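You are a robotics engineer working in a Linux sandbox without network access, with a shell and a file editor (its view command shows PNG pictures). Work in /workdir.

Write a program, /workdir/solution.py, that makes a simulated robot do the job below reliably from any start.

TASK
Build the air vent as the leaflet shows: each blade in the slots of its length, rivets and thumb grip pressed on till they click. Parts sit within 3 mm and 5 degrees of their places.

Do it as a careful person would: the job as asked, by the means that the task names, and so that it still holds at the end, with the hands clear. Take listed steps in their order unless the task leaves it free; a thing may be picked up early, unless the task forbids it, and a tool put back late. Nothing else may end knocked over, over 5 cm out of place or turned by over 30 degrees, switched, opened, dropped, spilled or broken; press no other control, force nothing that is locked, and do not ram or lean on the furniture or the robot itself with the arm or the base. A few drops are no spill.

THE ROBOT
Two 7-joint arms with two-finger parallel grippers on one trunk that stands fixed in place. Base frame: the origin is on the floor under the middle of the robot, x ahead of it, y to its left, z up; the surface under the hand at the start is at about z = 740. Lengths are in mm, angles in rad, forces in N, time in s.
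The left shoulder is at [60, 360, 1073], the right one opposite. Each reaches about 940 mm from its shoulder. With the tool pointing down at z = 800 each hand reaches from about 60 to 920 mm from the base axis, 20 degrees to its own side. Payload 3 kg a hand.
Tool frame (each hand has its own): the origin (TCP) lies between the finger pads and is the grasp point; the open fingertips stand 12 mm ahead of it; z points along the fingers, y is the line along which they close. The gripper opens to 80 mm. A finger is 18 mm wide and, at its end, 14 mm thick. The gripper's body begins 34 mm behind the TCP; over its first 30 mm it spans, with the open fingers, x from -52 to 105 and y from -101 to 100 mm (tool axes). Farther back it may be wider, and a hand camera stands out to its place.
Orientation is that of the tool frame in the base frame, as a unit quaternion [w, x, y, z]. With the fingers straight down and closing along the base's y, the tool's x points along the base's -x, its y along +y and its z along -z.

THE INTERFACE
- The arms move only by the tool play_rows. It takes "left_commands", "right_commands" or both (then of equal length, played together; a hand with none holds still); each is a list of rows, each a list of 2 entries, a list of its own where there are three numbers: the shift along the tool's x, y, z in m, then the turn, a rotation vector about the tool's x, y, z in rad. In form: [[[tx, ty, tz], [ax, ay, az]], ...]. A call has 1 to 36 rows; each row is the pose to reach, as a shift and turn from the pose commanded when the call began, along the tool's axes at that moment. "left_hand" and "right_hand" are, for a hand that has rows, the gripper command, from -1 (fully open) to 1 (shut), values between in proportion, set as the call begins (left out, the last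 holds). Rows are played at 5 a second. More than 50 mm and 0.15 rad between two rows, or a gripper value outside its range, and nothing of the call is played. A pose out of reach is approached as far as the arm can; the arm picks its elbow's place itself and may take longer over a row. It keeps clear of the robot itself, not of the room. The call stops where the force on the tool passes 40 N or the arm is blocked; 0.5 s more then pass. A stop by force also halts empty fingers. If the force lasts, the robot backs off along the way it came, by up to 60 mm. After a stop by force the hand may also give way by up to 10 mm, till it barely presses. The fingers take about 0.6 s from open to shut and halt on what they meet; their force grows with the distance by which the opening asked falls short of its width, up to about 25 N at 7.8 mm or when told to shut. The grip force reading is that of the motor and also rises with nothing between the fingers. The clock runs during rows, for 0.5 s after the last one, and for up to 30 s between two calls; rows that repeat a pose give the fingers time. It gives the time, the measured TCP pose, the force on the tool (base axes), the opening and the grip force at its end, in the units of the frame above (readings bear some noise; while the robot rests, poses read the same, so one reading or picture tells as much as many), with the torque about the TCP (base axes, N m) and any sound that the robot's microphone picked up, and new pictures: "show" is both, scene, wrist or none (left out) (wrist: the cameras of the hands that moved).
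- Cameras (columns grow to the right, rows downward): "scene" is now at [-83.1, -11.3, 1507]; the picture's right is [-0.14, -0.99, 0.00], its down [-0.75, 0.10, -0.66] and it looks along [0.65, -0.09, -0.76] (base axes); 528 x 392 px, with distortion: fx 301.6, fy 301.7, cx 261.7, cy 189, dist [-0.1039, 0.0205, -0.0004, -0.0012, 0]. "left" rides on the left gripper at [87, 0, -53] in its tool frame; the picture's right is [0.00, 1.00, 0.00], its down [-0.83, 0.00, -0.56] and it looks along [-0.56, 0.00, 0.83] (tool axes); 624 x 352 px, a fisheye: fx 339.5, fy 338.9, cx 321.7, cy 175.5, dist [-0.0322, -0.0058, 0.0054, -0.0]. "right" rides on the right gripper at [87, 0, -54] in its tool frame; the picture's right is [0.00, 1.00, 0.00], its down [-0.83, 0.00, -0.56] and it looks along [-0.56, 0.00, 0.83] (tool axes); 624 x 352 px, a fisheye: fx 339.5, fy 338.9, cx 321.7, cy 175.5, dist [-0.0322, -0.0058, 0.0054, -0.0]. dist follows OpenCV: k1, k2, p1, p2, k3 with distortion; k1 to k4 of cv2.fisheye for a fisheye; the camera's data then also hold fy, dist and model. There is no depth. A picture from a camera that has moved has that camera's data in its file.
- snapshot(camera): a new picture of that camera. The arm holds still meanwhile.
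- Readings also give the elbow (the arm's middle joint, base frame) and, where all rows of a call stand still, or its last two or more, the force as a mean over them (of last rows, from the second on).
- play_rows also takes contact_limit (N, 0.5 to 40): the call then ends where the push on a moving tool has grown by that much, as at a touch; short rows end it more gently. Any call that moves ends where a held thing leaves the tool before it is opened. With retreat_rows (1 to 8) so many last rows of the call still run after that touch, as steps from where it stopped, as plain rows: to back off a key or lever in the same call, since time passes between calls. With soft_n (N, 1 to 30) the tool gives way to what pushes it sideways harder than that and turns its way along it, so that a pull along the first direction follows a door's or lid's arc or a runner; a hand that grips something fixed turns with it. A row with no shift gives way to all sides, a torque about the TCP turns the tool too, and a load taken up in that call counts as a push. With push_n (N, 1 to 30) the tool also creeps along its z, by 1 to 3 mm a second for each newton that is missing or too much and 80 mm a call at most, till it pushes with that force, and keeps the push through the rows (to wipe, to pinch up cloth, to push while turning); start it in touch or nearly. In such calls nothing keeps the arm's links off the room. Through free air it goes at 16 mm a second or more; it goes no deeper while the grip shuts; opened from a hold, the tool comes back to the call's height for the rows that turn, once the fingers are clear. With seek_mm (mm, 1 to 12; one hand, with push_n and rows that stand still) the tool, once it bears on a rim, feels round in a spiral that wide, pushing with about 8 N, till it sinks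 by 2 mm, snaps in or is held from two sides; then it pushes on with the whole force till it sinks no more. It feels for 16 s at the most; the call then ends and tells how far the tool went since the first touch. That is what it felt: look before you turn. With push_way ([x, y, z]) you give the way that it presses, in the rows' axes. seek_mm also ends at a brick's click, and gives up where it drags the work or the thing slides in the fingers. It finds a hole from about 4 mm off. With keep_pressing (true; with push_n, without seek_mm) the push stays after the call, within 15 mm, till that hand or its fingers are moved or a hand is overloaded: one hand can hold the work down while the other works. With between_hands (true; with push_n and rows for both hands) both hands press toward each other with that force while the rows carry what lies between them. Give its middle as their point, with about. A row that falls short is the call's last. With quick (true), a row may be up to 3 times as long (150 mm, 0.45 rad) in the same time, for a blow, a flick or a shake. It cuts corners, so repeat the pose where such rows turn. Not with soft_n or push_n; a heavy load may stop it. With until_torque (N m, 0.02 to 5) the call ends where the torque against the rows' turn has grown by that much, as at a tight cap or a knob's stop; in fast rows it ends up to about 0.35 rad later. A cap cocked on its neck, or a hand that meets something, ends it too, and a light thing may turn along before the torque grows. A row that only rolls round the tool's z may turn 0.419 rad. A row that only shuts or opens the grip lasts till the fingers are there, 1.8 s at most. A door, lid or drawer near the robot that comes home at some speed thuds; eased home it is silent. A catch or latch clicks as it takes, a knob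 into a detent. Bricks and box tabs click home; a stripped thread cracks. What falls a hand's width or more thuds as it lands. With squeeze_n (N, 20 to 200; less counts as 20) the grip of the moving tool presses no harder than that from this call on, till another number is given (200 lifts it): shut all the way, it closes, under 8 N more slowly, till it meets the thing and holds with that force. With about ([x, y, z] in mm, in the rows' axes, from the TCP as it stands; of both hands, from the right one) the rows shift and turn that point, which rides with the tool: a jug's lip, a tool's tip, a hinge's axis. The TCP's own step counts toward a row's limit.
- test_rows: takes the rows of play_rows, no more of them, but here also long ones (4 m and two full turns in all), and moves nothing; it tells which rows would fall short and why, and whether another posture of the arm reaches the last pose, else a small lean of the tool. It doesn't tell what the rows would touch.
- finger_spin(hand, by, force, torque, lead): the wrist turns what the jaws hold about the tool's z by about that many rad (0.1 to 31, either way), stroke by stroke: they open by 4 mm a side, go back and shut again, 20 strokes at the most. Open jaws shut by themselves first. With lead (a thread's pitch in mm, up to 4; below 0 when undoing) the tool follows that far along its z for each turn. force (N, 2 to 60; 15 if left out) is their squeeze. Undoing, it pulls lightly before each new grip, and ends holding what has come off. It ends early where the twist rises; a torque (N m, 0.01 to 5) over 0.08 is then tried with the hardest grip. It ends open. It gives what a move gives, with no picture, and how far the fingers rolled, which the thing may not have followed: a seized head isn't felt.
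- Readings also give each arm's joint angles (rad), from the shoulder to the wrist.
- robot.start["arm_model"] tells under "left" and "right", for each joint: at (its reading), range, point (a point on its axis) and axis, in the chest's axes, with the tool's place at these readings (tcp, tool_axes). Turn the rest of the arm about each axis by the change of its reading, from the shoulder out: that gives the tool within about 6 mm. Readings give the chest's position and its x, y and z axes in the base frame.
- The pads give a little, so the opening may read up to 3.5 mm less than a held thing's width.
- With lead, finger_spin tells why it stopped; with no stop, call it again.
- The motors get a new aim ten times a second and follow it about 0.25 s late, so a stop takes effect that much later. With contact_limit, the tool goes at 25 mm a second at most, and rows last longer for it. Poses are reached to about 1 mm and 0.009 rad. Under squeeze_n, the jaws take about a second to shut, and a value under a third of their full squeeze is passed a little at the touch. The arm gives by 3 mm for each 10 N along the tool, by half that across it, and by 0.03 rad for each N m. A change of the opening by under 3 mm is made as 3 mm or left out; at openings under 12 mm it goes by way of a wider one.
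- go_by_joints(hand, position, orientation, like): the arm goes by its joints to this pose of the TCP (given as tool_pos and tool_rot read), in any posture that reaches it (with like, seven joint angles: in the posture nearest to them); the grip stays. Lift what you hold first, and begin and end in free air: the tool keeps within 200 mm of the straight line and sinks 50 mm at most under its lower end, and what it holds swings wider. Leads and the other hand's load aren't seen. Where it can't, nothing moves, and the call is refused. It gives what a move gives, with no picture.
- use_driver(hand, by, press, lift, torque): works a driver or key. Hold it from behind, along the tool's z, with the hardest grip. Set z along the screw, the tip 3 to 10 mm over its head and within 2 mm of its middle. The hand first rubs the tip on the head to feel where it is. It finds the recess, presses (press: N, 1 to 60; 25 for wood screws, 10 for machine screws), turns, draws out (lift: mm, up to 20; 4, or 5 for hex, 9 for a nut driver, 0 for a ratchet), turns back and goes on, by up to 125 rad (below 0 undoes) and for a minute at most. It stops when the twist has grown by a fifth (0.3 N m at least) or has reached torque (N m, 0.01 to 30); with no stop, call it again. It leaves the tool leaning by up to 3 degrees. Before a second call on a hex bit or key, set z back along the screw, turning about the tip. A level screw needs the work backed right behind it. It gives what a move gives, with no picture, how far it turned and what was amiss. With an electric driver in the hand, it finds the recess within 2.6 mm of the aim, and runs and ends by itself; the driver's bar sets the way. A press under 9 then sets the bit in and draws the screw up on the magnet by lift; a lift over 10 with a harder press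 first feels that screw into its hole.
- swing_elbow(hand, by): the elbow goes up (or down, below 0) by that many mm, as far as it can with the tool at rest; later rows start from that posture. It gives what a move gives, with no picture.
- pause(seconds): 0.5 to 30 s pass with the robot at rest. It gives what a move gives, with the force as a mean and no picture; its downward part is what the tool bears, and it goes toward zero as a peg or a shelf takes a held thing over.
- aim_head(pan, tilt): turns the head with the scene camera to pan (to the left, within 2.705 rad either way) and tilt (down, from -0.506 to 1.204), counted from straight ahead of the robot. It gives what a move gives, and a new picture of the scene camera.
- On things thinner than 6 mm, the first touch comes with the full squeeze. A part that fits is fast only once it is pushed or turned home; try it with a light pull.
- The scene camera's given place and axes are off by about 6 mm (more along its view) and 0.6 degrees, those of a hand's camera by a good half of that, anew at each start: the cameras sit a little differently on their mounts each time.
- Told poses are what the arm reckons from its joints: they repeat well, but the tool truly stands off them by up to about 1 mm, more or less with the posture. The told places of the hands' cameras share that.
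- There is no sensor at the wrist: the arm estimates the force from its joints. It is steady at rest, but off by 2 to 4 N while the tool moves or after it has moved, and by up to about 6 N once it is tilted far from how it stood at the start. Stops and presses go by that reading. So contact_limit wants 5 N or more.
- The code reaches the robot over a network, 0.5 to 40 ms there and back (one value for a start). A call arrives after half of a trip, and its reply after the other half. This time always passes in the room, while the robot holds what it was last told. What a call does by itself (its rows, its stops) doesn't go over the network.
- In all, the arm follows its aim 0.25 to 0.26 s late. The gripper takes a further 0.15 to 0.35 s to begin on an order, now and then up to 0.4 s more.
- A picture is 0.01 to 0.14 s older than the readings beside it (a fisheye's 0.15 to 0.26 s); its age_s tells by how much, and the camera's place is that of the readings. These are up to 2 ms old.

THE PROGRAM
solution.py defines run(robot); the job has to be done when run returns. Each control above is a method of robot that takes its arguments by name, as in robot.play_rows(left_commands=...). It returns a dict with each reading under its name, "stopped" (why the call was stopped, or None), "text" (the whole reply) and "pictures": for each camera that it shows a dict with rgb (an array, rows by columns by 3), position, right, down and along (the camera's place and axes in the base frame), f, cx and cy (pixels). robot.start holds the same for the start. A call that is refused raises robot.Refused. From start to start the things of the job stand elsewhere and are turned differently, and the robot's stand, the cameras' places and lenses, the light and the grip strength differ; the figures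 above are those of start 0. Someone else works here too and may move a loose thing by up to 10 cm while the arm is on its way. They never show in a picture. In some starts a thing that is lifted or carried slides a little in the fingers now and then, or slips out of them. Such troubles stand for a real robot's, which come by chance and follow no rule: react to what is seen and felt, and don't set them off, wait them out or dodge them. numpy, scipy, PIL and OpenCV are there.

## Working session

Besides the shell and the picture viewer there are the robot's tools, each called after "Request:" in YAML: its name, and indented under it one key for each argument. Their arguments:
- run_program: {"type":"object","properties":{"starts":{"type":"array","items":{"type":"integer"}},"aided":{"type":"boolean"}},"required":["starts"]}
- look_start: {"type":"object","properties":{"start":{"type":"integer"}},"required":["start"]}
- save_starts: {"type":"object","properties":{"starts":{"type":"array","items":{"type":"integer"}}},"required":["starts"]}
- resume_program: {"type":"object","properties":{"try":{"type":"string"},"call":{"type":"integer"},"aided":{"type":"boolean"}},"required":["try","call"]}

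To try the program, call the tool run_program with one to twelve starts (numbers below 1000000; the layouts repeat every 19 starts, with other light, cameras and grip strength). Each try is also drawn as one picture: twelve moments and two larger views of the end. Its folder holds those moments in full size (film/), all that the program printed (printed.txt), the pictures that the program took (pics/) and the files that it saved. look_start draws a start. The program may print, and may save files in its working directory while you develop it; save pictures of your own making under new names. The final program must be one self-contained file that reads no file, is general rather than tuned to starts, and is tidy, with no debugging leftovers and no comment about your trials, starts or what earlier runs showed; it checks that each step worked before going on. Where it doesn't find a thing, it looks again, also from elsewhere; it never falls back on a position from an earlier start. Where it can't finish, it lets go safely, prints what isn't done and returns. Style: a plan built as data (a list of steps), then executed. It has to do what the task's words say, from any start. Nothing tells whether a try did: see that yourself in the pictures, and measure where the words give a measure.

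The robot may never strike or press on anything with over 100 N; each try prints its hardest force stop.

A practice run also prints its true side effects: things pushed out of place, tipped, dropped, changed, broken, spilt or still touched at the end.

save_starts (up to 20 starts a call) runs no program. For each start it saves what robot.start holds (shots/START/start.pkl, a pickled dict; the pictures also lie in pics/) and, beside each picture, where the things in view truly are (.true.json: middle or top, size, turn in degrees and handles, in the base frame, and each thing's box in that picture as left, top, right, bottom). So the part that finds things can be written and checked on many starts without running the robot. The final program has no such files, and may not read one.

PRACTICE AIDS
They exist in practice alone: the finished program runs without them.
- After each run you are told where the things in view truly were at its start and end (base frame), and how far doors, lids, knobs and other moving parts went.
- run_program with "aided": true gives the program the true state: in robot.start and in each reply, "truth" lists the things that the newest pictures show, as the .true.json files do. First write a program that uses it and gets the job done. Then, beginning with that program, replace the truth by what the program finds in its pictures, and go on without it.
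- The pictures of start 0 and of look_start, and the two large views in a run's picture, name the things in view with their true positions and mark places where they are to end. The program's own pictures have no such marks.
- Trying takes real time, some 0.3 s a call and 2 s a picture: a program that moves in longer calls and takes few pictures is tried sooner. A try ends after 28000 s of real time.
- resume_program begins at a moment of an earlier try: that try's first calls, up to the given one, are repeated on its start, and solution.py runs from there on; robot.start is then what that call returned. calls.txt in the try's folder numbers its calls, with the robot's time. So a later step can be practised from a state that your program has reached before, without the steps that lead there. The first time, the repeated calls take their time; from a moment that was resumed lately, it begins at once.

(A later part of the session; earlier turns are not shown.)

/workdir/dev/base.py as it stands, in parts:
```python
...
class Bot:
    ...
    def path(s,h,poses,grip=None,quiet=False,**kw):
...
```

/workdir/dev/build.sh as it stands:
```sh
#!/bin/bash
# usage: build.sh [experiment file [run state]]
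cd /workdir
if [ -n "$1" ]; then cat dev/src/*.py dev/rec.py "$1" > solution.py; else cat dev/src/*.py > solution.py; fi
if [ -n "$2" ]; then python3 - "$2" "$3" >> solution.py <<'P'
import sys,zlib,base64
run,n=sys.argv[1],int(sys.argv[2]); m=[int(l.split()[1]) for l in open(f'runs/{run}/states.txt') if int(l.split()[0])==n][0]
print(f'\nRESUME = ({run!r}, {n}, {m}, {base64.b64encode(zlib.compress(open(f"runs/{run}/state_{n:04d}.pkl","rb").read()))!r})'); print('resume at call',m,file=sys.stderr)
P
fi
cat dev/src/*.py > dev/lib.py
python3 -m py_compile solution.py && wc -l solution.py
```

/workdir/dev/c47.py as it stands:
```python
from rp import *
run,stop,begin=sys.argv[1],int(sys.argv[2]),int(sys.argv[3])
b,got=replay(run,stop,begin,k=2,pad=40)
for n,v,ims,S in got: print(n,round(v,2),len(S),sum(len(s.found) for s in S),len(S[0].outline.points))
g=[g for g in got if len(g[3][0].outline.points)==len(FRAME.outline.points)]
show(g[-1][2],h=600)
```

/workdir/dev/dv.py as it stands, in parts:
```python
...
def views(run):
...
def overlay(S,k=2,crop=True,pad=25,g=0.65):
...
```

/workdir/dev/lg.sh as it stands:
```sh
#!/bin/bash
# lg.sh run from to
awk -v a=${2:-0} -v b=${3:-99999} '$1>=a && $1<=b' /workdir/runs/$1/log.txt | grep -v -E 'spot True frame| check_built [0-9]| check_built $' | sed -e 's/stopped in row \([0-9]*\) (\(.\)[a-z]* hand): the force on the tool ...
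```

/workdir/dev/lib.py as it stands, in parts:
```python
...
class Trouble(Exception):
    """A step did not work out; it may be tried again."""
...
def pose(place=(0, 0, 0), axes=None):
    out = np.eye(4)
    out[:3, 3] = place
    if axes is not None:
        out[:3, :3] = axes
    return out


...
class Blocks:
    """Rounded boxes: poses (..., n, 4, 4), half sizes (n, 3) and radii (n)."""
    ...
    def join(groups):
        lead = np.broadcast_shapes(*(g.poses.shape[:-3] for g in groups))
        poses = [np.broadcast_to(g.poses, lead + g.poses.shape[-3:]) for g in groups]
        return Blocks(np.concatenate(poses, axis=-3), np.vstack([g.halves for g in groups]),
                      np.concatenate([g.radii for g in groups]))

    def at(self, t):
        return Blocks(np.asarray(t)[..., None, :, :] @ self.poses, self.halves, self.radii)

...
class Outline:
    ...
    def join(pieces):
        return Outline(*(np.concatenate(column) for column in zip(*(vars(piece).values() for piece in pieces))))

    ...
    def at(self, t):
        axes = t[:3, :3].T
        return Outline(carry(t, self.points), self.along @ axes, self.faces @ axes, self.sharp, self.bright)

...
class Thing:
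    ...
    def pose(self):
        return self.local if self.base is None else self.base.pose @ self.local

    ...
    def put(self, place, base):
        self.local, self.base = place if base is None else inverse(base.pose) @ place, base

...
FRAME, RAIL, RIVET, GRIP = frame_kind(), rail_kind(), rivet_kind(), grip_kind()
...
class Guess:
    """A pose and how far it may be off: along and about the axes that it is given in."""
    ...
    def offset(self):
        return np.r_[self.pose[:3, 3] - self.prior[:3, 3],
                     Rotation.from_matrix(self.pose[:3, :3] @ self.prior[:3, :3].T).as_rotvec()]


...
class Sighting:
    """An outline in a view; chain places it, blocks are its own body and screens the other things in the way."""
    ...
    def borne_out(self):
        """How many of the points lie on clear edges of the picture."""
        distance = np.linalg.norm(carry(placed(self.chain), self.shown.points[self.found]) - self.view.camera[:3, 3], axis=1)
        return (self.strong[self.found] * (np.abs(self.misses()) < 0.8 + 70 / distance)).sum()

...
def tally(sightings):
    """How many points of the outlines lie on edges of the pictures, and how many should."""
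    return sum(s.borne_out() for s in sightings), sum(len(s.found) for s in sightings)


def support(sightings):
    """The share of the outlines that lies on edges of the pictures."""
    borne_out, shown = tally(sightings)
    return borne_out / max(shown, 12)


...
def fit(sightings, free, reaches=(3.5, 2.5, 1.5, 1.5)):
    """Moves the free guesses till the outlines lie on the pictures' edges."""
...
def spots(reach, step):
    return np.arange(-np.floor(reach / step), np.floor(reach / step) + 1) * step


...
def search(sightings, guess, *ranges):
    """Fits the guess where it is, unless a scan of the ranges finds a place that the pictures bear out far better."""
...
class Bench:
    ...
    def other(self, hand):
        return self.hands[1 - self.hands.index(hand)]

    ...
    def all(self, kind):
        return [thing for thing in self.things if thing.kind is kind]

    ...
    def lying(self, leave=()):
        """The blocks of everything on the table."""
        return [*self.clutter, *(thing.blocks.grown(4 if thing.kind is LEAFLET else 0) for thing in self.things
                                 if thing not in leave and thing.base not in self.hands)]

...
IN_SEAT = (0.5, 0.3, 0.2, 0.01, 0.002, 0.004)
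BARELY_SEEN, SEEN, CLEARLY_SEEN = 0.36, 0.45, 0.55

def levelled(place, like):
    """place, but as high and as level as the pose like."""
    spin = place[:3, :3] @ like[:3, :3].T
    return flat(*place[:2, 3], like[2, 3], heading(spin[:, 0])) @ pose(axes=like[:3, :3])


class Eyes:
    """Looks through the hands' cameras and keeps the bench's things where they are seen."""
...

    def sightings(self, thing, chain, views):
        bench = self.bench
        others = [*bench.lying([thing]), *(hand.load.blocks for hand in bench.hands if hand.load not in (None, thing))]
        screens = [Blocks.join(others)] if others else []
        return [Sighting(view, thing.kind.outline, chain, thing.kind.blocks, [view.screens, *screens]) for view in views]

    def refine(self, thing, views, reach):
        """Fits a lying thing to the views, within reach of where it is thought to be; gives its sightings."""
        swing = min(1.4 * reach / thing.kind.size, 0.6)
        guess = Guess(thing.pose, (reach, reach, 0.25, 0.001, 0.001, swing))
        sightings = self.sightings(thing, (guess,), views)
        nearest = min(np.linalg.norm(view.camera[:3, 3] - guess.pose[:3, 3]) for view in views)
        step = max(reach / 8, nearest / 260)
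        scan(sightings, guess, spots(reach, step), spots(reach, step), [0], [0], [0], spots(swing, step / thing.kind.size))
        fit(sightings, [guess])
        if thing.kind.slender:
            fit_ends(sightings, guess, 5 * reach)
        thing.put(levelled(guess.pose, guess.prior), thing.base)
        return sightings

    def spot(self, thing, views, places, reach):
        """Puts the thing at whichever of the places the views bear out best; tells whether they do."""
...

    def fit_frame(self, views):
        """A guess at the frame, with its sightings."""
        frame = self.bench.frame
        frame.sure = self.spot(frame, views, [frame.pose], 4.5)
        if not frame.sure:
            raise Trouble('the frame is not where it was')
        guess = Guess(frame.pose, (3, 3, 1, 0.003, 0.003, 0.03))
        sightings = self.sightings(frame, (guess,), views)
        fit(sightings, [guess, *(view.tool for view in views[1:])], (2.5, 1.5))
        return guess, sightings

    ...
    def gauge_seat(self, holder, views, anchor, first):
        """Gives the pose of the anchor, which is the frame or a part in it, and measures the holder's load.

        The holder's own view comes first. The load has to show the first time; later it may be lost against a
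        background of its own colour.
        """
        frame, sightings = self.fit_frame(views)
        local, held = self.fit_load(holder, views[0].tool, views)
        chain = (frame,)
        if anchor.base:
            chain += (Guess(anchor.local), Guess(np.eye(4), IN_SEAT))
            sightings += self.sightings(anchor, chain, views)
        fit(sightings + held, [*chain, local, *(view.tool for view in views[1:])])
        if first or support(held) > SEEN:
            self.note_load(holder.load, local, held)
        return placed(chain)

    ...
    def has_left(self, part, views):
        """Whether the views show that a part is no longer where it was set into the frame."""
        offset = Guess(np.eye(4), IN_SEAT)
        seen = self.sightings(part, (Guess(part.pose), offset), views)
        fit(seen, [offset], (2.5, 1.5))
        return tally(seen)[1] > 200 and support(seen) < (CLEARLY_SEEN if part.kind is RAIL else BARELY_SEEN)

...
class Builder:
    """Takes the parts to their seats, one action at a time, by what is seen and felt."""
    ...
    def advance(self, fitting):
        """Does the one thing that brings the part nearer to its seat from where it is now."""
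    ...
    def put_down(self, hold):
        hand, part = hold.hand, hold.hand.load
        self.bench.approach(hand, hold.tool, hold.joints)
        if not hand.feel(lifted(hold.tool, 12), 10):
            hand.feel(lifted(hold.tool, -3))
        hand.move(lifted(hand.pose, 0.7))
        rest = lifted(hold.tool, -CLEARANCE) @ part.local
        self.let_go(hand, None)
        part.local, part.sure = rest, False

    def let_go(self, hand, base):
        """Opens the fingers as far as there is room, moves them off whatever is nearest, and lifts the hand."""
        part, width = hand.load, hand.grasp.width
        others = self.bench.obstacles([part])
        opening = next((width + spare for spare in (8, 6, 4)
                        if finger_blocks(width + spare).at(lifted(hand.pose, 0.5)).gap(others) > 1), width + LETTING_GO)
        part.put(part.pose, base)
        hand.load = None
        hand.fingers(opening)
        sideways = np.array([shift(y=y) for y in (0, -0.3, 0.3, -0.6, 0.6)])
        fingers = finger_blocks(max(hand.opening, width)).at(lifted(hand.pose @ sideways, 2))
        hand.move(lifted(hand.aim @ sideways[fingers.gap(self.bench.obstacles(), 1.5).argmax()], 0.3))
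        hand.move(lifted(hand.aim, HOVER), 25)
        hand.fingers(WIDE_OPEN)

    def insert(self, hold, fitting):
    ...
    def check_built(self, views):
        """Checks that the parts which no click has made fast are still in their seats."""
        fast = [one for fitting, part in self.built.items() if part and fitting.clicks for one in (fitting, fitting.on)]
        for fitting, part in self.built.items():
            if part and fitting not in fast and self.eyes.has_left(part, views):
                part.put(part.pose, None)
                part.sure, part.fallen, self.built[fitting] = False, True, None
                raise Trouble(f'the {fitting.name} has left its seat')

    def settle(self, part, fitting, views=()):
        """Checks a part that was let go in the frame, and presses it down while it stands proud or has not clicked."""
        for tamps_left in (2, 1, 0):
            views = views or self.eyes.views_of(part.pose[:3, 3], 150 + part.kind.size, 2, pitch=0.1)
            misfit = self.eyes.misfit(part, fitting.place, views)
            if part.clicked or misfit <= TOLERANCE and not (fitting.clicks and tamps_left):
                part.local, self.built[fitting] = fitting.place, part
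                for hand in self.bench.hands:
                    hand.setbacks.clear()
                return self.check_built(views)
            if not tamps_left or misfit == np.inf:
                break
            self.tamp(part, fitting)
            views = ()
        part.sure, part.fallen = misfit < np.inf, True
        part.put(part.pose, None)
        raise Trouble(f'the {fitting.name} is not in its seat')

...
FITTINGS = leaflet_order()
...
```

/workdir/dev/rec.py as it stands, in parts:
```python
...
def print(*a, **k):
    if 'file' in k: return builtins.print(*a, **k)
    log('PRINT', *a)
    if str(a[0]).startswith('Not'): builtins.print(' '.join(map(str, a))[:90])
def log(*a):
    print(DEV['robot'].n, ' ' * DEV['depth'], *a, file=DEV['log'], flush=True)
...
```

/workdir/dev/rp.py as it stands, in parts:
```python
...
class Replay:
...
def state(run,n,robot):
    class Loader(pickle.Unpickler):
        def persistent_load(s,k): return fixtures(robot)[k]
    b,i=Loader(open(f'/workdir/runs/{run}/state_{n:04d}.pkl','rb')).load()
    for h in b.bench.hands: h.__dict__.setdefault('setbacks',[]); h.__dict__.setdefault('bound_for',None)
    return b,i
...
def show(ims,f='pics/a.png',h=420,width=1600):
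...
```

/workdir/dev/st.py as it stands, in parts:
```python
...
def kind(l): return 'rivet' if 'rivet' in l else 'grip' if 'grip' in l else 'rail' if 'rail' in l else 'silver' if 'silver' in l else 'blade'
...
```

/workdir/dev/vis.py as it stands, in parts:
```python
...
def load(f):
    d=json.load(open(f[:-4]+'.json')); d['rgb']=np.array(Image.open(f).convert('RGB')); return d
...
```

View /workdir/pics/a.png

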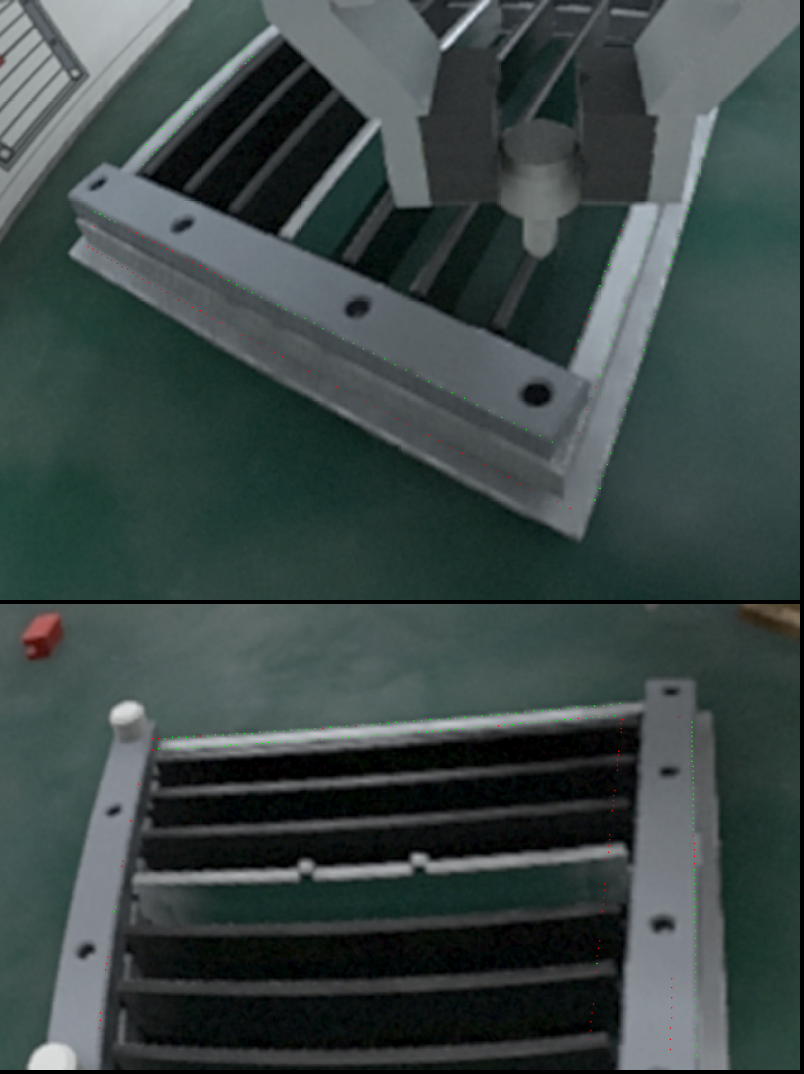

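```bash
cd /workdir; cp -r dev/src dev/src_027; cat dev/src/30_shapes.py; cat dev/ed.py
```

```text
# ---------------------------------------------------------------- outlines

@dataclass
class Outline:
    """Points on a thing's edges, each with its direction and the normals of the two faces that meet there."""
    points: np.ndarray
    along: np.ndarray
    faces: np.ndarray
    sharp: np.ndarray
    bright: np.ndarray

    @staticmethod
    def edge(a, b, first, second, sharp=True, bright=False, step=2.0, trim=0.9):
        """An edge that is not sharp shows only as a silhouette; bright: the first face is the lighter side."""
        a, b = np.array(a, float), np.array(b, float)
        length = np.linalg.norm(b - a)
        count = max(1, round((length - 2 * trim) / step))
        spots = length / 2 + ((np.arange(count) + 0.5) / count - 0.5) * max(length - 2 * trim, 0)
        along = np.tile(unit(b - a), (count, 1))
        return Outline(a + spots[:, None] * along, along, np.tile(unit(np.array([first, second], float)), (count, 1, 1)),
                       np.full(count, sharp), np.full(count, bright))

    @staticmethod
    def join(pieces):
        return Outline(*(np.concatenate(column) for column in zip(*(vars(piece).values() for piece in pieces))))

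    @staticmethod
    def rim(corners, z, up=1, **style):
        """The border of a level face; its corners run anticlockwise, or clockwise round an opening."""
        return Outline.join([Outline.edge((*a, z), (*b, z), up * Z, (b[1] - a[1], a[0] - b[0], 0), **style)
                             for a, b in zip(corners, [*corners[1:], corners[0]])])

    @staticmethod
    def hole(x, y, z, radius, up=1):
        corners = [(x + radius * np.cos(a), y - radius * np.sin(a)) for a in np.arange(12) * np.pi / 6]
        return Outline.rim(corners, z, up, bright=True)

    @staticmethod
    def prism(corners, low, high, step=2.0):
        pieces = [Outline.rim(corners, high, step=step), Outline.rim(corners, low, -1, step=step)]
        for before, corner, after in zip(*(np.roll(corners, k, axis=0) for k in (1, 0, -1))):
            first, second = (np.cross((*way, 0), Z) for way in (corner - before, after - corner))
            if np.cross(first, second)[2] > 0:
                pieces.append(Outline.edge((*corner, low), (*corner, high), first, second, step=min(step, (high - low) / 8)))
        return Outline.join(pieces)

    @staticmethod
    def bevel(x, y, z, size):
        """The silhouettes of a bevelled top face at the height z."""
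        pieces = []
        for k, (out, side) in enumerate(((x, y), (y, x)) * 2):
            for inset, first in ((0, X), (size, Z)):
                a, b = ((out - inset, s * (side - inset), z - size + inset) for s in (-1, 1))
                pieces.append(Outline.edge(a, b, first, X + Z, False, step=1).at(turn(Z, k * np.pi / 2)))
        return Outline.join(pieces)

    @staticmethod
    def lathe(profile, sides=32):
        """A turned part; the profile lists (radius, z) from the bottom up."""
        normals = unit(np.array([(b[1] - a[1], 0, a[0] - b[0]) for a, b in itertools.pairwise(profile)]))
        half = turn(Z, np.pi / sides)[:3, :3]
        pieces = []
        for (r, z), (r2, z2), normal, following in zip(profile, profile[1:], normals, [*normals[1:], None]):
            if z2 > z:
                pieces.append(Outline.edge((r, 0, z), (r2, 0, z2), half.T @ normal, half @ normal, False, step=1, trim=0.5))
            if following is not None and np.cross(following, normal)[1] > 0:
                pieces.append(Outline.edge((r2, -0.1, z2), (r2, 0.1, z2), normal, following, normal @ following < 0.3))
        return Outline.join([Outline.join(pieces).at(turn(Z, 2 * np.pi * k / sides)) for k in range(sides)])

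    def at(self, t):
        axes = t[:3, :3].T
        return Outline(carry(t, self.points), self.along @ axes, self.faces @ axes, self.sharp, self.bright)

    def bevelled(self, size):
        """The outline with its points in the middles of bevels of that size."""
        return Outline(self.points - size / 2 * self.faces.sum(axis=1), self.along, self.faces, self.sharp, self.bright)

    def only(self, keep):
        return Outline(*(column[keep] for column in vars(self).values()))

    def turned_to(self, eyes):
        """Which points show from the places eyes (..., 3), leaving aside what may hide them."""
        facing = np.einsum('...nk,nfk->...nf', unit(eyes[..., None, :] - self.points), self.faces)
        silhouette = (facing[..., 0] > 0) != (facing[..., 1] > 0)
        crease = self.sharp & (facing.min(axis=-1) > 0.17)
        return np.where(self.bright, facing[..., 0] > 0.05, silhouette | crease)

    def outward(self):
        """The way out of the first face across the edge."""
        first, second = self.faces[:, 0], self.faces[:, 1]
        return unit(second - first * (first * second).sum(axis=1, keepdims=True))


def finger_outline(opening):
    """The edges of the dark pads and of the metal behind them, as the hand's own camera sees them."""
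    pieces = []
    for s in (-1, 1):
        inner, joint, outer = (s * (opening / 2 + depth) for depth in (1.0, 9.02, 13.9))
        front, root, tip = 9.6, -5.4, 8.33
        pieces += [Outline.edge((front, joint, root), (front, joint, tip), X, -s * Y, bright=True, step=1, trim=1.5),
                   Outline.edge((front, joint, root), (-front, joint, root), -Z, -s * Y, bright=True, step=1, trim=2),
                   Outline.edge((front, inner, tip), (front, joint, tip), X, Z, step=1),
                   Outline.edge((9.92, joint, tip), (9.92, outer, tip), X, Z, step=1),
                   Outline.edge((9.92, outer, root), (9.92, outer, tip), X, s * Y, step=1, trim=1.5),
                   Outline.edge((-front, inner, root), (-front, joint, root), -Z, -X, step=1, trim=1.5)]
    return Outline.join(pieces)


import glob
def sub(a,b,n=1):
    fs=[f for f in sorted(glob.glob('/workdir/dev/src/*.py'))+['/workdir/dev/rec.py'] if a in open(f).read()]
    assert len(fs)==1,(fs,a)
    s=open(fs[0]).read(); assert n==0 or s.count(a)==n,(s.count(a),a); open(fs[0],'w').write(s.replace(a,b))
def cut(a,z,b):
    """replace from a up to (not including) z"""
    fs=[f for f in sorted(glob.glob('/workdir/dev/src/*.py')) if a in open(f).read()]
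    assert len(fs)==1,(fs,a)
    s=open(fs[0]).read(); assert s.count(a)==1,a; i=s.index(a); j=s.index(z,i+1) if z else len(s); open(fs[0],'w').write(s[:i]+b+s[j:])
```

```bash
cd /workdir; python3 - <<'E'
import sys; sys.path.insert(0,'/workdir/dev'); from ed import *
sub('''    def sightings(self, thing, chain, views):
        bench = self.bench
        others = [*bench.lying([thing]), *(hand.load.blocks for hand in bench.hands if hand.load not in (None, thing))]
        screens = [Blocks.join(others)] if others else []
        return [Sighting(view, thing.kind.outline, chain, thing.kind.blocks, [view.screens, *screens]) for view in views]
''','''    def sightings(self, thing, chain, views, local=np.eye(4)):
        """Sightings of the thing as the chain of guesses places it, with local at its end."""
        bench, outline, blocks = self.bench, thing.kind.outline.at(local), thing.kind.blocks.at(local)
        others = [*bench.lying([thing]), *(hand.load.blocks for hand in bench.hands if hand.load not in (None, thing))]
        screens = [Blocks.join(others)] if others else []
        return [Sighting(view, outline, chain, blocks, [view.screens, *screens]) for view in views]

    def rails_on(self, thing, guess, views):
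        """Sightings of the rails that are seated on the thing: they hide its edges, and stand in for them."""
        return [seen for rail in self.bench.all(RAIL) if rail.base is thing and rail.sure
                for seen in self.sightings(rail, (guess,), views, rail.local)]
''')
sub('''        sightings = self.sightings(thing, (guess,), views)
        nearest =''','''        own = self.sightings(thing, (guess,), views)
        sightings = own + self.rails_on(thing, guess, views)
        nearest =''')
sub('''        thing.put(levelled(guess.pose, guess.prior), thing.base)
        return sightings''','''        thing.put(levelled(guess.pose, guess.prior), thing.base)
        return own''')
sub('''        part.put(part.pose, base)
        hand.load = None
''','''        part.put(part.pose, base)
        part.sure, hand.load = False, None
''')
sub('''        part.local, part.sure = rest, False
''','''        part.local = rest
''')
sub('''                part.local, self.built[fitting] = fitting.place, part
''','''                part.local, part.sure, self.built[fitting] = fitting.place, True, part
''')
E
dev/build.sh dev/e0.py; cd dev; cat > c48.py <<'E'
"""gauges with and without the rails as riders"""
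from rp import *
import lib, contextlib
rows=[]
rails_on,fit_frame,gauge=Eyes.rails_on,Eyes.fit_frame,Eyes.gauge_seat
def fit_frame_b(self,views):
    frame = self.bench.frame
    frame.sure = self.spot(frame, views, [frame.pose], 4.5)
    if not frame.sure: raise Trouble('the frame is not where it was')
    guess = Guess(frame.pose, (3, 3, 1, 0.003, 0.003, 0.03))
    sightings = self.sightings(frame, (guess,), views)+self.rails_on(frame,guess,views)
    fit(sightings, [guess, *(view.tool for view in views[1:])], (2.5, 1.5))
    return guess, sightings
def sups(b,views):
    out=[]
    for f in FITTINGS[:9]:
        if b.built.get(f):
            off=Guess(np.eye(4),IN_SEAT); p=b.built[f]; S=b.eyes.sightings(p,(Guess(p.pose),off),views); fit(S,[off],(2.5,1.5)); out.append(tally(S))
    return out
for run in sys.argv[2:]:
    lines=open(f'/workdir/runs/{run}/log.txt').read().split('\n')
    ns=sorted(int(f[-8:-4]) for f in glob.glob(f'/workdir/runs/{run}/state_*.pkl'))
    ins=[int(l.split()[0]) for l in lines if l.split()[1:2]==['insert'] and 'blade' not in l]
    r=Replay(run,0,0)
    for a,z in zip(ns,ns[1:]+[10**6]):
        if a not in ins: continue
        r.n,r.stop=a,z
        b,i=state(run,a,r)
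        if i<8: continue
        def g(self,holder,views,anchor,first):
            keep=(self.bench.frame.local,[v.tool.pose for v in views],holder.grasp,holder.load.local); res=[]
            for ro,ff in ((rails_on,fit_frame),(rails_on,fit_frame_b),(lambda *a:[],fit_frame)):
                self.bench.frame.local,_,holder.grasp,holder.load.local=keep
                for v,p in zip(views,keep[1]): v.tool.pose=p
                Eyes.rails_on,Eyes.fit_frame=ro,ff
                out=gauge(self,holder,views,anchor,first); res.append((out@FITTINGS[i].seat,sups(b,views)))
            rows.append((run,a,r.n,i,res)); return out
        Eyes.gauge_seat=g; Eyes.rails_on=lambda *a:[]
        try:
            with contextlib.redirect_stdout(io.StringIO()): b.advance(FITTINGS[i])
        except (Stop,Trouble): pass
    pickle.dump(rows,open(sys.argv[1],'wb')); print(run,len(rows),flush=True)
E
ls ../runs/024*/calls.pkl* ../runs/023*/calls.pkl* 2>/dev/null | awk -F/ '{print $3}' | uniq | tr '\n' ' '
export OMP_NUM_THREADS=1; timeout 550 python3 c48.py /tmp/d1.pkl 027_start138 027_start136 > /tmp/d1.txt 2>&1 & timeout 550 python3 c48.py /tmp/d2.pkl 027_start149 027_start137  > /tmp/d2.txt 2>&1 ; wait; cat /tmp/d1.txt /tmp/d2.txt
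cat > c49.py <<'E'
import pickle,numpy as np,sys,itertools
np.set_printoptions(suppress=True,precision=2,linewidth=200)
rows=sum((pickle.load(open(f,'rb')) for f in sys.argv[1:]),[])
for (run,a),g in itertools.groupby(rows,lambda r:r[:2]):
    g=list(g); P=np.array([[m[0][:3,3] for m in r[4]] for r in g]); ref=P[-1,2]
    dev=np.linalg.norm((P-P[-1])[...,:2],axis=-1).max(axis=0)
    low=[min(a/b for r in g for a,b in r[4][m][1] if b>200) for m in range(3)]
    print(run,a,g[0][3],len(g),'spread A,B,old',dev,'last vs old',np.linalg.norm((P[-1]-ref)[:2,:2],axis=-1),'least support',np.array(low))
E
python3 c49.py /tmp/d1.pkl /tmp/d2.pkl
```

```text
2470 solution.py
023_start100 023_start101 023_start102 023_start103 023_start104 023_start105 023_start106 023_start107 023_start108 023_start109 023_start110 023_start111 027_start138 14
027_start136 28
027_start149 12
027_start137 28
027_start138 654 8 3 spread A,B,old [0.37 0.45 0.38] last vs old [0.01 0.04] least support [0.61 0.63 0.6 ]
027_start138 713 9 2 spread A,B,old [0.24 0.22 0.2 ] last vs old [0.02 0.01] least support [0.58 0.59 0.59]
027_start138 870 11 2 spread A,B,old [0.1  0.14 0.25] last vs old [0.21 0.2 ] least support [0.52 0.52 0.53]
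027_start138 928 12 3 spread A,B,old [0.13 0.18 0.1 ] last vs old [0.06 0.14] least support [0.62 0.62 0.62]
027_start138 998 13 4 spread A,B,old [0.33 0.32 2.25] last vs old [2.22 2.24] least support [0.55 0.42 0.34]
027_start136 456 8 3 spread A,B,old [0.54 0.51 0.53] last vs old [0.01 0.12] least support [0.61 0.62 0.61]
027_start136 513 9 3 spread A,B,old [0.14 0.13 0.11] last vs old [0.01 0.14] least support [0.65 0.64 0.65]
027_start136 574 10 2 spread A,B,old [0.24 0.43 0.22] last vs old [0.06 0.09] least support [0.64 0.65 0.64]
027_start136 632 11 3 spread A,B,old [0.35 0.59 0.29] last vs old [0.04 0.41] least support [0.65 0.63 0.63]
027_start136 794 13 3 spread A,B,old [0.49 0.15 0.45] last vs old [0.03 0.22] least support [0.57 0.58 0.56]
027_start149 627 9 2 spread A,B,old [0.1  0.18 0.11] last vs old [0.01 0.05] least support [0.56 0.55 0.54]
027_start149 684 10 3 spread A,B,old [0.31 0.31 3.86] last vs old [0.02 0.01] least support [0.39 0.39 0.4 ]
027_start149 768 11 1 spread A,B,old [0. 0. 0.] last vs old [0.04 0.05] least support [0.22 0.23 0.22]
027_start149 820 11 2 spread A,B,old [0.29 0.31 0.3 ] last vs old [0.02 0.02] least support [0.44 0.45 0.44]
027_start149 875 12 4 spread A,B,old [0.38 0.45 0.43] last vs old [0.04 0.27] least support [0.26 0.2  0.49]
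027_start137 502 9 4 spread A,B,old [0.22 0.23 0.23] last vs old [0.01 0.18] least support [0.64 0.57 0.62]
027_start137 693 10 3 spread A,B,old [0.9  0.81 0.9 ] last vs old [0.02 0.27] least support [0.53 0.53 0.51]
027_start137 759 11 2 spread A,B,old [0.08 0.09 0.07] last vs old [0.01 0.07] least support [0.47 0.48 0.47]
027_start137 813 12 4 spread A,B,old [0.15 0.16 0.16] last vs old [0.02 0.01] least support [0.51 0.55 0.5 ]
027_start137 883 13 3 spread A,B,old [0.6  0.6  0.62] last vs old [0.01 0.02] least support [0.56 0.56 0.53]
```

```bash
cd /workdir/dev; python3 - <<'E'
import pickle,numpy as np,sys,itertools
np.set_printoptions(suppress=True,precision=2,linewidth=200)
rows=pickle.load(open('/tmp/d2.pkl','rb'))
for r in rows:
    if '149' in r[0] and r[1] in (875,684,820):
        for m in (0,2): print(r[1:4],m,r[4][m][0][:3,3],' '.join(f'{a/max(b,1):.2f}/{b}' for a,b in r[4][m][1]))
E
```

```text
(684, 692, 10) 0 [ 648.2  -109.12  767.85] 0.79/320 0.76/308 0.64/231 0.69/242 0.81/261 0.52/351 0.62/405 0.94/474 0.86/286
(684, 692, 10) 2 [ 647.56 -112.66  768.86] 0.77/322 0.73/318 0.62/247 0.64/253 0.79/268 0.50/366 0.60/405 0.54/537 0.70/322
(684, 698, 10) 0 [ 648.06 -109.09  768.08] 0.77/315 0.77/228 0.63/156 0.56/133 0.46/196 0.39/262 0.50/309 0.92/531 0.84/95
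(684, 698, 10) 2 [ 648.02 -109.12  768.03] 0.74/322 0.75/233 0.63/164 0.52/137 0.45/201 0.40/270 0.48/309 0.57/531 0.31/100
(684, 703, 10) 0 [ 648.08 -108.83  768.03] 0.77/314 0.75/243 0.68/156 0.57/138 0.39/209 0.42/276 0.45/306 0.92/511 0.85/102
(684, 703, 10) 2 [ 648.1  -108.84  768.02] 0.76/313 0.75/235 0.69/159 0.57/138 0.41/204 0.42/275 0.41/305 0.90/532 0.78/100
(820, 826, 11) 0 [538.77  80.51 767.58] 0.47/299 0.81/400 0.87/337 0.89/329 0.87/268 0.71/329 0.76/190 0.89/224 0.90/515
(820, 826, 11) 2 [538.77  80.5  767.58] 0.47/296 0.78/401 0.87/334 0.87/330 0.90/264 0.71/327 0.76/189 0.92/219 0.91/495
(820, 832, 11) 0 [538.49  80.43 767.66] 0.44/296 0.84/306 0.86/256 0.91/240 0.89/230 0.71/321 0.78/174 0.88/225 0.88/506
(820, 832, 11) 2 [538.48  80.45 767.68] 0.44/298 0.85/302 0.83/253 0.90/240 0.89/228 0.73/321 0.79/173 0.94/214 0.89/489
(875, 883, 12) 0 [677.08  20.99 768.11] 0.59/261 0.78/320 0.69/374 0.66/515 0.40/550 0.55/520 0.62/495 0.89/457 0.89/388
(875, 883, 12) 2 [677.1   20.99 768.09] 0.62/260 0.89/305 0.83/425 0.65/515 0.49/553 0.57/520 0.66/493 0.91/459 0.89/387
(875, 889, 12) 0 [677.    20.84 768.19] 0.62/239 0.82/307 0.27/347 0.63/516 0.49/553 0.51/531 0.61/498 0.86/401 0.78/343
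(875, 889, 12) 2 [677.01  20.84 768.2 ] 0.66/237 0.89/297 0.77/418 0.70/515 0.53/560 0.55/531 0.65/497 0.87/402 0.81/343
(875, 894, 12) 0 [676.99  20.96 767.99] 0.62/233 0.83/283 0.57/366 0.69/510 0.26/562 0.54/532 0.50/498 0.86/396 0.76/330
(875, 894, 12) 2 [676.81  21.01 768.21] 0.62/233 0.84/284 0.78/409 0.63/512 0.53/558 0.60/531 0.61/497 0.87/397 0.76/332
(875, 899, 12) 0 [677.02  20.61 768.22] 0.60/236 0.81/297 0.43/345 0.60/514 0.32/554 0.51/531 0.61/498 0.85/398 0.77/341
(875, 899, 12) 2 [677.02  20.65 768.21] 0.65/236 0.89/287 0.77/414 0.66/514 0.53/559 0.58/531 0.64/497 0.86/400 0.80/340
```

```bash
cd /workdir; python3 - <<'E'
import sys; sys.path.insert(0,'/workdir/dev'); from ed import *
cut('''        """Checks that the parts which no click''','''                part.put(part.pose, None)''','''        """Checks that the parts which nothing holds down yet are still in their seats."""
        seated = {fitting: part for fitting, part in self.built.items() if part}
        rails = {fitting: part for fitting, part in seated.items() if part.kind is RAIL}
        for fitting, part in (rails or seated).items():
            if not any(other.on is fitting for other in seated) and self.eyes.has_left(part, views):
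''')
sub('''        fit(seen, [offset], (2.5, 1.5))
        return tally(seen)[1] > 200 and support(seen) < (CLEARLY_SEEN if part.kind is RAIL else BARELY_SEEN)''','''        search(seen, offset, [0], spots(1, 0.5), [0], [0] if part.kind is RAIL else spots(0.1, 0.05), [0], [0])
        return tally(seen)[1] > 200 and support(seen) < (SEEN if part.kind is RAIL else BARELY_SEEN)''')
sub('0.36, 0.45, 0.55','0.23, 0.45, 0.55')
sub('[frame.pose], 4.5)','[frame.pose], 6)')
E
dev/build.sh dev/e0.py; cd dev
sed -i 's/for ro,ff in ((rails_on,fit_frame),(rails_on,fit_frame_b),(lambda \*a:\[\],fit_frame)):/for ro,ff in ((rails_on,fit_frame),(rails_on,fit_frame_b),(lambda *a:[],fit_frame_b)):/' c48.py
export OMP_NUM_THREADS=1; timeout 550 python3 c48.py /tmp/d1.pkl 027_start138 027_start136 > /tmp/d1.txt 2>&1 & timeout 550 python3 c48.py /tmp/d2.pkl 027_start149 027_start137  > /tmp/d2.txt 2>&1 ; wait; cat /tmp/d1.txt /tmp/d2.txt; python3 c49.py /tmp/d1.pkl /tmp/d2.pkl
```

```text
2471 solution.py
027_start138 14
027_start136 28
027_start149 12
027_start137 28
027_start138 654 8 3 spread A,B,old [1.67 0.45 0.38] last vs old [0.01 0.04] least support [0.4  0.63 0.6 ]
027_start138 713 9 2 spread A,B,old [0.22 0.22 0.2 ] last vs old [0.01 0.01] least support [0.58 0.59 0.59]
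027_start138 870 11 2 spread A,B,old [0.12 0.14 0.25] last vs old [0.22 0.2 ] least support [0.53 0.52 0.53]
027_start138 928 12 3 spread A,B,old [0.11 0.18 0.1 ] last vs old [0.06 0.14] least support [0.62 0.62 0.62]
027_start138 998 13 4 spread A,B,old [0.33 0.32 2.25] last vs old [2.23 2.24] least support [0.55 0.42 0.34]
027_start136 456 8 3 spread A,B,old [0.52 0.51 0.53] last vs old [0.01 0.12] least support [0.61 0.62 0.61]
027_start136 513 9 3 spread A,B,old [0.12 0.13 0.11] last vs old [0.   0.14] least support [0.65 0.64 0.65]
027_start136 574 10 2 spread A,B,old [0.25 0.43 0.22] last vs old [0.03 0.09] least support [0.65 0.65 0.64]
027_start136 632 11 3 spread A,B,old [0.37 0.59 0.29] last vs old [0.03 0.41] least support [0.65 0.63 0.63]
027_start136 794 13 3 spread A,B,old [0.39 0.15 0.45] last vs old [0.07 0.22] least support [0.56 0.58 0.56]
027_start149 627 9 2 spread A,B,old [0.11 0.18 0.11] last vs old [0.01 0.05] least support [0.55 0.55 0.54]
027_start149 684 10 3 spread A,B,old [0.3  0.31 3.86] last vs old [0.01 0.01] least support [0.4  0.39 0.4 ]
027_start149 768 11 1 spread A,B,old [0. 0. 0.] last vs old [5.83 0.05] least support [0.52 0.23 0.22]
027_start149 820 11 2 spread A,B,old [0.3  0.31 0.3 ] last vs old [0.01 0.02] least support [0.43 0.45 0.44]
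027_start149 875 12 4 spread A,B,old [0.38 0.45 0.43] last vs old [0.03 0.27] least support [0.28 0.2  0.49]
027_start137 502 9 4 spread A,B,old [0.19 0.23 0.23] last vs old [0.   0.18] least support [0.64 0.57 0.62]
027_start137 693 10 3 spread A,B,old [0.86 0.81 0.9 ] last vs old [0.02 0.27] least support [0.52 0.53 0.51]
027_start137 759 11 2 spread A,B,old [0.1  0.09 0.07] last vs old [0.01 0.07] least support [0.48 0.48 0.47]
027_start137 813 12 4 spread A,B,old [0.16 0.16 0.16] last vs old [0.02 0.01] least support [0.56 0.55 0.5 ]
027_start137 883 13 3 spread A,B,old [0.6  0.6  0.62] last vs old [0.01 0.02] least support [0.55 0.56 0.53]
```

```bash
cd /workdir/dev; python3 - <<'E'
import pickle,numpy as np,sys,itertools
np.set_printoptions(suppress=True,precision=2,linewidth=200)
rows=pickle.load(open('/tmp/d1.pkl','rb'))
for r in rows:
    if '138' in r[0] and r[1] in (654,):
        for m in (0,1,2): print(r[1:4],m,r[4][m][0][:3,3],np.degrees(np.arctan2(*r[4][m][0][1::-1,0])).round(2),' '.join(f'{a/max(b,1):.2f}/{b}' for a,b in r[4][m][1]))
E
python3 c47.py 027_start138 663 654 | head
```

```text
(654, 660, 8) 0 [590.3  -64.49 757.91] -10.16 0.66/466 0.83/485 0.74/504 0.91/503 0.87/455 0.91/423 0.62/379 0.79/269
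(654, 660, 8) 1 [590.46 -64.49 757.8 ] -10.0 0.66/465 0.85/492 0.74/504 0.91/503 0.87/455 0.91/423 0.63/377 0.78/269
(654, 660, 8) 2 [590.34 -64.49 757.93] -10.14 0.65/466 0.84/499 0.75/507 0.91/506 0.88/457 0.91/426 0.60/381 0.62/267
(654, 666, 8) 0 [589.88 -62.5  758.92] -10.16 0.66/439 0.89/476 0.91/375 0.86/400 0.84/422 0.40/347 0.59/308 0.77/186
(654, 666, 8) 1 [589.97 -64.26 758.62] -10.13 0.68/447 0.89/475 0.90/374 0.92/391 0.84/422 0.94/337 0.64/305 0.51/191
(654, 666, 8) 2 [589.98 -64.26 758.63] -10.13 0.67/443 0.88/474 0.92/374 0.89/393 0.83/422 0.93/338 0.65/304 0.83/189
(654, 672, 8) 0 [590.3  -64.11 758.73] -10.14 0.69/429 0.86/456 0.93/358 0.91/345 0.82/404 0.94/304 0.64/277 0.50/180
(654, 672, 8) 1 [590.31 -64.07 758.81] -10.13 0.69/429 0.85/458 0.94/358 0.91/344 0.82/403 0.95/304 0.64/277 0.47/180
(654, 672, 8) 2 [590.31 -64.11 758.72] -10.14 0.68/428 0.86/459 0.94/357 0.91/345 0.82/404 0.94/304 0.64/277 0.43/179
660 0.88 2 539 787
660 0.71 2 390 476
660 0.79 2 274 476
```

```bash
cd /workdir; python3 - <<'E'
import sys; sys.path.insert(0,'/workdir/dev'); from ed import *
sub('''    def fit_frame(self, views):
        """A guess at the frame, with its sightings."""''','''    def fit_frame(self, views, reach=6):
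        """A guess at the frame, within reach of where it was last seen, with its sightings."""''')
sub('[frame.pose], 6)','[frame.pose], reach)')
sub('''        frame, sightings = self.fit_frame(views)
        local, held''','''        frame, sightings = self.fit_frame(views) if first else self.fit_frame(views, 0.8)
        local, held''')
E
dev/build.sh dev/e0.py; cd dev; cat > c48.py <<'E'
"""gauges of the present library against those of the recording, with the frame's estimate carried along"""
from rp import *
import lib, contextlib
rows=[]
rails_on,fit_frame,gauge,misfit,cb=Eyes.rails_on,Eyes.fit_frame,Eyes.gauge_seat,Eyes.misfit,Builder.check_built
def old(): Eyes.rails_on=lambda *a:[]; Eyes.fit_frame=lambda s,v,reach=0:fit_frame(s,v,4.5)
def new(): Eyes.rails_on,Eyes.fit_frame=rails_on,fit_frame
def sups(b,views):
    out=[]; plain=lib.support
    def s(S): out.append(tally(S)); return plain(S)
    lib.support=s; keep=dict(b.built); hl=Eyes.has_left; Eyes.has_left=lambda *a:hl(*a) and False
    cb(b,views); lib.support=plain; Eyes.has_left=hl
    return out+[(1000,1000)]
Builder.check_built=lambda *a:None
for run in sys.argv[2:]:
    lines=open(f'/workdir/runs/{run}/log.txt').read().split('\n')
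    ns=sorted(int(f[-8:-4]) for f in glob.glob(f'/workdir/runs/{run}/state_*.pkl'))
    ins=[int(l.split()[0]) for l in lines if l.split()[1:2]==['insert']]
    r=Replay(run,0,0); mine=[None]
    for a,z in zip(ns,ns[1:]+[10**6]):
        if a not in ins: continue
        r.n,r.stop=a,z
        b,i=state(run,a,r)
        if i<5: continue
        def g(self,holder,views,anchor,first):
            fr=self.bench.frame; keep=(fr.local,[v.tool.pose for v in views],holder.grasp,holder.load.local); res=[]
            for way in (new,old):
                fr.local,_,holder.grasp,holder.load.local=keep
                for v,p in zip(views,keep[1]): v.tool.pose=p
                way()
                if way is new and mine[0] is not None: fr.local=mine[0]
                out=gauge(self,holder,views,anchor,first); res.append((out@FITTINGS[i].seat,sups(b,views)))
                if way is new: mine[0]=fr.local
            rows.append((run,a,r.n,i,res)); return out
        def m(self,part,seat,views):
            fr=self.bench.frame; keep=(fr.local,[v.tool.pose for v in views])
            new(); fr.local=fr.local if mine[0] is None else mine[0]; self.fit_frame(views); mine[0]=fr.local; old(); fr.local=keep[0]
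            for v,p in zip(views,keep[1]): v.tool.pose=p
            return misfit(self,part,seat,views)
        Eyes.gauge_seat,Eyes.misfit=g,m; old()
        try:
            with contextlib.redirect_stdout(io.StringIO()): b.advance(FITTINGS[i])
        except (Stop,Trouble): pass
    pickle.dump(rows,open(sys.argv[1],'wb')); print(run,len(rows),flush=True)
E
cat > c49.py <<'E'
import pickle,numpy as np,sys,itertools
np.set_printoptions(suppress=True,precision=2,linewidth=200)
rows=sum((pickle.load(open(f,'rb')) for f in sys.argv[1:]),[]); all=[]
for (run,a),g in itertools.groupby(rows,lambda r:r[:2]):
    g=list(g); P=np.array([[m[0][:3,3] for m in r[4]] for r in g])
    dev=np.linalg.norm((P-P[-1])[...,:2],axis=-1).max(axis=0); d=np.linalg.norm((P[:,0]-P[:,1])[:,:2],axis=-1).max()
    low=np.array([min(a/b for r in g for a,b in r[4][m][1] if b>200) for m in range(2)]); all.append([*dev,d,*low])
    if dev.max()>0.8 or d>0.3 or low.min()<0.55: print(run,a,g[0][3],len(g),'spread new,old',dev,'new vs old',round(d,2),'least support',low)
print(len(all),np.mean(all,axis=0))
E
export OMP_NUM_THREADS=1; timeout 570 python3 c48.py /tmp/d1.pkl 027_start138 027_start136 > /tmp/d1.txt 2>&1 & timeout 570 python3 c48.py /tmp/d2.pkl 027_start149 027_start137  > /tmp/d2.txt 2>&1 ; wait; cat /tmp/d1.txt /tmp/d2.txt; python3 c49.py /tmp/d1.pkl /tmp/d2.pkl
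```

```text
2471 solution.py
027_start138 26
027_start136 49
027_start149 23
027_start137 48
027_start138 372 5 3 spread new,old [3.35 3.41] new vs old 0.06 least support [0.66 0.65]
027_start138 413 6 3 spread new,old [0.28 0.28] new vs old 0.0 least support [0.31 0.31]
027_start138 455 7 1 spread new,old [0. 0.] new vs old 0.01 least support [0.4 0.4]
027_start138 527 7 2 spread new,old [0.59 0.58] new vs old 0.01 least support [0.44 0.44]
027_start138 998 13 4 spread new,old [2.3  2.25] new vs old 0.24 least support [1. 1.]
027_start136 388 7 3 spread new,old [0.15 0.14] new vs old 0.02 least support [0.56 0.55]
027_start149 311 5 3 spread new,old [0.49 0.49] new vs old 0.0 least support [0.54 0.53]
027_start149 488 6 3 spread new,old [1.39 0.25] new vs old 1.15 least support [0.52 0.58]
027_start149 529 7 3 spread new,old [1.03 1.01] new vs old 0.02 least support [0.61 0.62]
027_start149 684 10 3 spread new,old [0.29 3.86] new vs old 3.61 least support [0.82 0.71]
027_start149 768 11 1 spread new,old [0. 0.] new vs old 5.82 least support [0.87 0.26]
027_start137 366 6 3 spread new,old [0.11 0.11] new vs old 0.01 least support [0.47 0.47]
027_start137 693 10 3 spread new,old [0.89 0.9 ] new vs old 0.02 least support [0.86 0.84]
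35 [0.52 0.59 0.34 0.73 0.7 ]
```

```bash
cd /workdir/dev; python3 - <<'E'
import pickle,numpy as np,sys,itertools
np.set_printoptions(suppress=True,precision=2,linewidth=200)
rows=pickle.load(open('/tmp/d1.pkl','rb'))+pickle.load(open('/tmp/d2.pkl','rb'))
for r in rows:
    if (r[0][-3:],r[1]) in (('138',998),('138',372),('149',488),('149',529)):
        print(r[0],r[1:4],*[(r[4][m][0][:3,3],np.degrees(np.arctan2(*r[4][m][0][1::-1,0])).round(2)) for m in (0,1)])
E
./lg.sh 027_start138 372 412 170 2>/dev/null || (cd ..; dev/lg.sh 027_start138 372 412 170)
```

```text
027_start138 (372, 380, 5) (array([546.12,  19.28, 751.88]), np.float64(-89.09)) (array([546.12,  19.28, 751.88]), np.float64(-89.09))
027_start138 (372, 386, 5) (array([546.1 ,  19.15, 751.99]), np.float64(-89.15)) (array([546.1 ,  19.15, 752.  ]), np.float64(-89.15))
027_start138 (372, 397, 5) (array([547.18,  16.11, 752.06]), np.float64(-88.84)) (array([547.18,  16.04, 752.07]), np.float64(-88.84))
027_start138 (998, 1007, 13) (array([590.58,  16.96, 762.49]), np.float64(-88.47)) (array([590.59,  16.96, 762.5 ]), np.float64(-88.46))
027_start138 (998, 1013, 13) (array([590.02,  18.68, 762.53]), np.float64(-88.64)) (array([590.03,  18.44, 762.53]), np.float64(-88.64))
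027_start138 (998, 1018, 13) (array([590.35,  18.1 , 762.63]), np.float64(-88.34)) (array([590.35,  18.11, 762.63]), np.float64(-88.34))
027_start138 (998, 1023, 13) (array([590.36,  19.25, 762.63]), np.float64(-88.43)) (array([590.36,  19.2 , 762.66]), np.float64(-88.43))
027_start149 (488, 494, 6) (array([648.44, -39.79, 751.88]), np.float64(77.62)) (array([648.44, -39.79, 751.89]), np.float64(77.61))
027_start149 (488, 500, 6) (array([648.24, -39.86, 752.05]), np.float64(77.63)) (array([648.24, -39.86, 752.05]), np.float64(77.63))
027_start149 (488, 506, 6) (array([648.04, -41.12, 752.17]), np.float64(77.67)) (array([648.31, -40.  , 751.98]), np.float64(77.64))
027_start149 (529, 535, 7) (array([ 571.95, -106.61,  757.97]), np.float64(178.99)) (array([ 571.94, -106.63,  757.96]), np.float64(178.99))
027_start149 (529, 541, 7) (array([ 571.94, -107.25,  758.28]), np.float64(179.0)) (array([ 571.93, -107.24,  758.29]), np.float64(179.0))
027_start149 (529, 547, 7) (array([ 571.77, -107.62,  758.07]), np.float64(178.95)) (array([ 571.77, -107.62,  758.07]), np.float64(178.95))
372 insert right cost 0.1 w4 (546.2,-18.1,769.0 -89.0) tilt 0.20 145
380 gauge_seat 2 (586.1,19.9,754.0 -89.1) slip [-0.3 -0. -0.8 -0.4 -4.2 -1.2] 0.81/352
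386 gauge_seat 2 (586.1,19.7,754.1 -89.2) slip [ 0.8 0. -1. -1.3 1.6 -1.9] 0.73/344 0.73/344
388 >> play_rows touch 31 r [[0.0, 1.2, 0.4], [0.8, -0.9, 0.8]]
389 >> play_rows touch 5 r [[0.3, 1.0, 0.7], [0.8, -0.7, 0.4]]
393 lower [ 4.3 -0.6 -0.4 8. 6.6 -12. ] force [1.5 0.5 0.2] width 2.9
397 gauge_seat 2 (587.2,16.8,754.2 -88.8) slip [ 1.4 -0.1 0.2 0.3 11.7 1.5] 0.51/194 0.51/194
405 settle 145@(546.8,14.4,750.0 91.2) black 145 
405 misfit 0.82 [ -0. -0.3 0.4 -28.6 0.6 1.6] 0.82/376
405 PRINT Done: put in the 145.
405 pick left cost 0.1 w4 (502.9,293.5,773.1 94.2) tilt 0.00 137@(502.9,293.0,758.0 94.2)
408 spot True 137@(502.4,293.1,758.0 94.1) 0.87/183
```

```bash
cd /workdir/dev; cat > c50.py <<'E'
from rp import *
import lib
run,a,z='027_start138',998,1024
r=Replay(run,a,z); b,i=state(run,a,r); plain=lib.fit; last=[]
print([(t.kind.name,t.sure) for t in b.bench.all(RAIL)])
def f(S,free,*k):
    p0=free[0].pose[:3,3].copy(); plain(S,free,*k)
    if abs(free[0].pose[2,3]-754)<2: print(r.n,len(S),len(free),p0,free[0].pose[:3,3],[f'{s.borne_out():.0f}/{len(s.found)}' for s in S],[g.offset()[:3] for g in free[1:]]); last.append(S)
lib.fit=f; Builder.check_built=lambda *a:None
try: b.advance(FITTINGS[i])
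except Stop: pass
S=last[-1]; vs=list({id(s.view):s.view for s in S}.values()); show([overlay([s for s in S if s.view is w],3,pad=20) for w in vs],h=800,width=2400)
E
python3 c50.py
```

```text
[('keeper rail', np.True_), ('keeper rail', np.True_)]
1007 6 1 [590.3   17.32 754.  ] [590.26  18.32 753.28] ['204/286', '331/371', '16/100', '167/189', '38/71', '195/206'] []
1007 2 2 [590.26  18.32 754.  ] [590.23  18.5  753.59] ['208/250', '373/409'] [array([ 0.12, -0.01,  0.39])]
1007 6 5 [590.23  18.5  753.59] [590.31  16.94 753.56] ['224/248', '335/356', '162/178', '202/219', '48/60', '68/82'] [array([-0., -0., -0.]), array([-0.05, -0.03, -0.06]), array([-0.22, -0.11, -0.85]), array([ 0.24, -0.82,  0.6 ])]
1013 6 1 [590.26  17.82 754.  ] [590.15  18.38 753.38] ['213/251', '358/397', '20/105', '21/30', '22/45', '172/180'] []
1013 2 2 [590.15  18.38 754.  ] [590.08  18.69 753.49] ['212/251', '363/397'] [array([0.03, 0.12, 0.37])]
1013 6 5 [590.08  18.69 753.49] [590.05  18.66 753.5 ] ['212/251', '363/397', '131/148', '138/168', '54/56', '71/79'] [array([-0.,  0.,  0.]), array([-0.35,  0.13,  0.01]), array([-1.74, -0.15,  0.19]), array([-0.03,  0.07,  0.4 ])]
1018 6 1 [590.15  17.88 754.  ] [590.29  18.46 753.55] ['213/252', '359/396', '22/105', '45/57', '22/46', '169/180'] []
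1018 2 2 [590.29  18.46 754.  ] [590.18  18.61 753.71] ['211/252', '365/396'] [array([0.05, 0.11, 0.49])]
1018 6 5 [590.18  18.61 753.71] [590.19  18.55 753.71] ['211/252', '365/396', '113/149', '158/173', '52/58', '45/76'] [array([ 0.,  0., -0.]), array([ 0.42,  0.09, -0.09]), array([-1.41,  0.05, -0.15]), array([0.07, 0.05, 0.54])]
1023 6 1 [590.29  17.96 754.  ] [590.26  18.38 753.48] ['212/251', '361/397', '25/105', '36/53', '23/50', '174/180'] []
1023 2 2 [590.26  18.38 754.  ] [590.2   18.66 753.61] ['210/253', '365/397'] [array([0.06, 0.12, 0.38])]
1023 6 5 [590.2   18.66 753.61] [590.17  18.67 753.63] ['210/253', '364/397', '127/149', '156/171', '55/56', '43/77'] [array([-0.,  0.,  0.]), array([-0.54,  0.12,  0.01]), array([-1.58, -0.08,  0.11]), array([0.01, 0.12, 0.46])]
```

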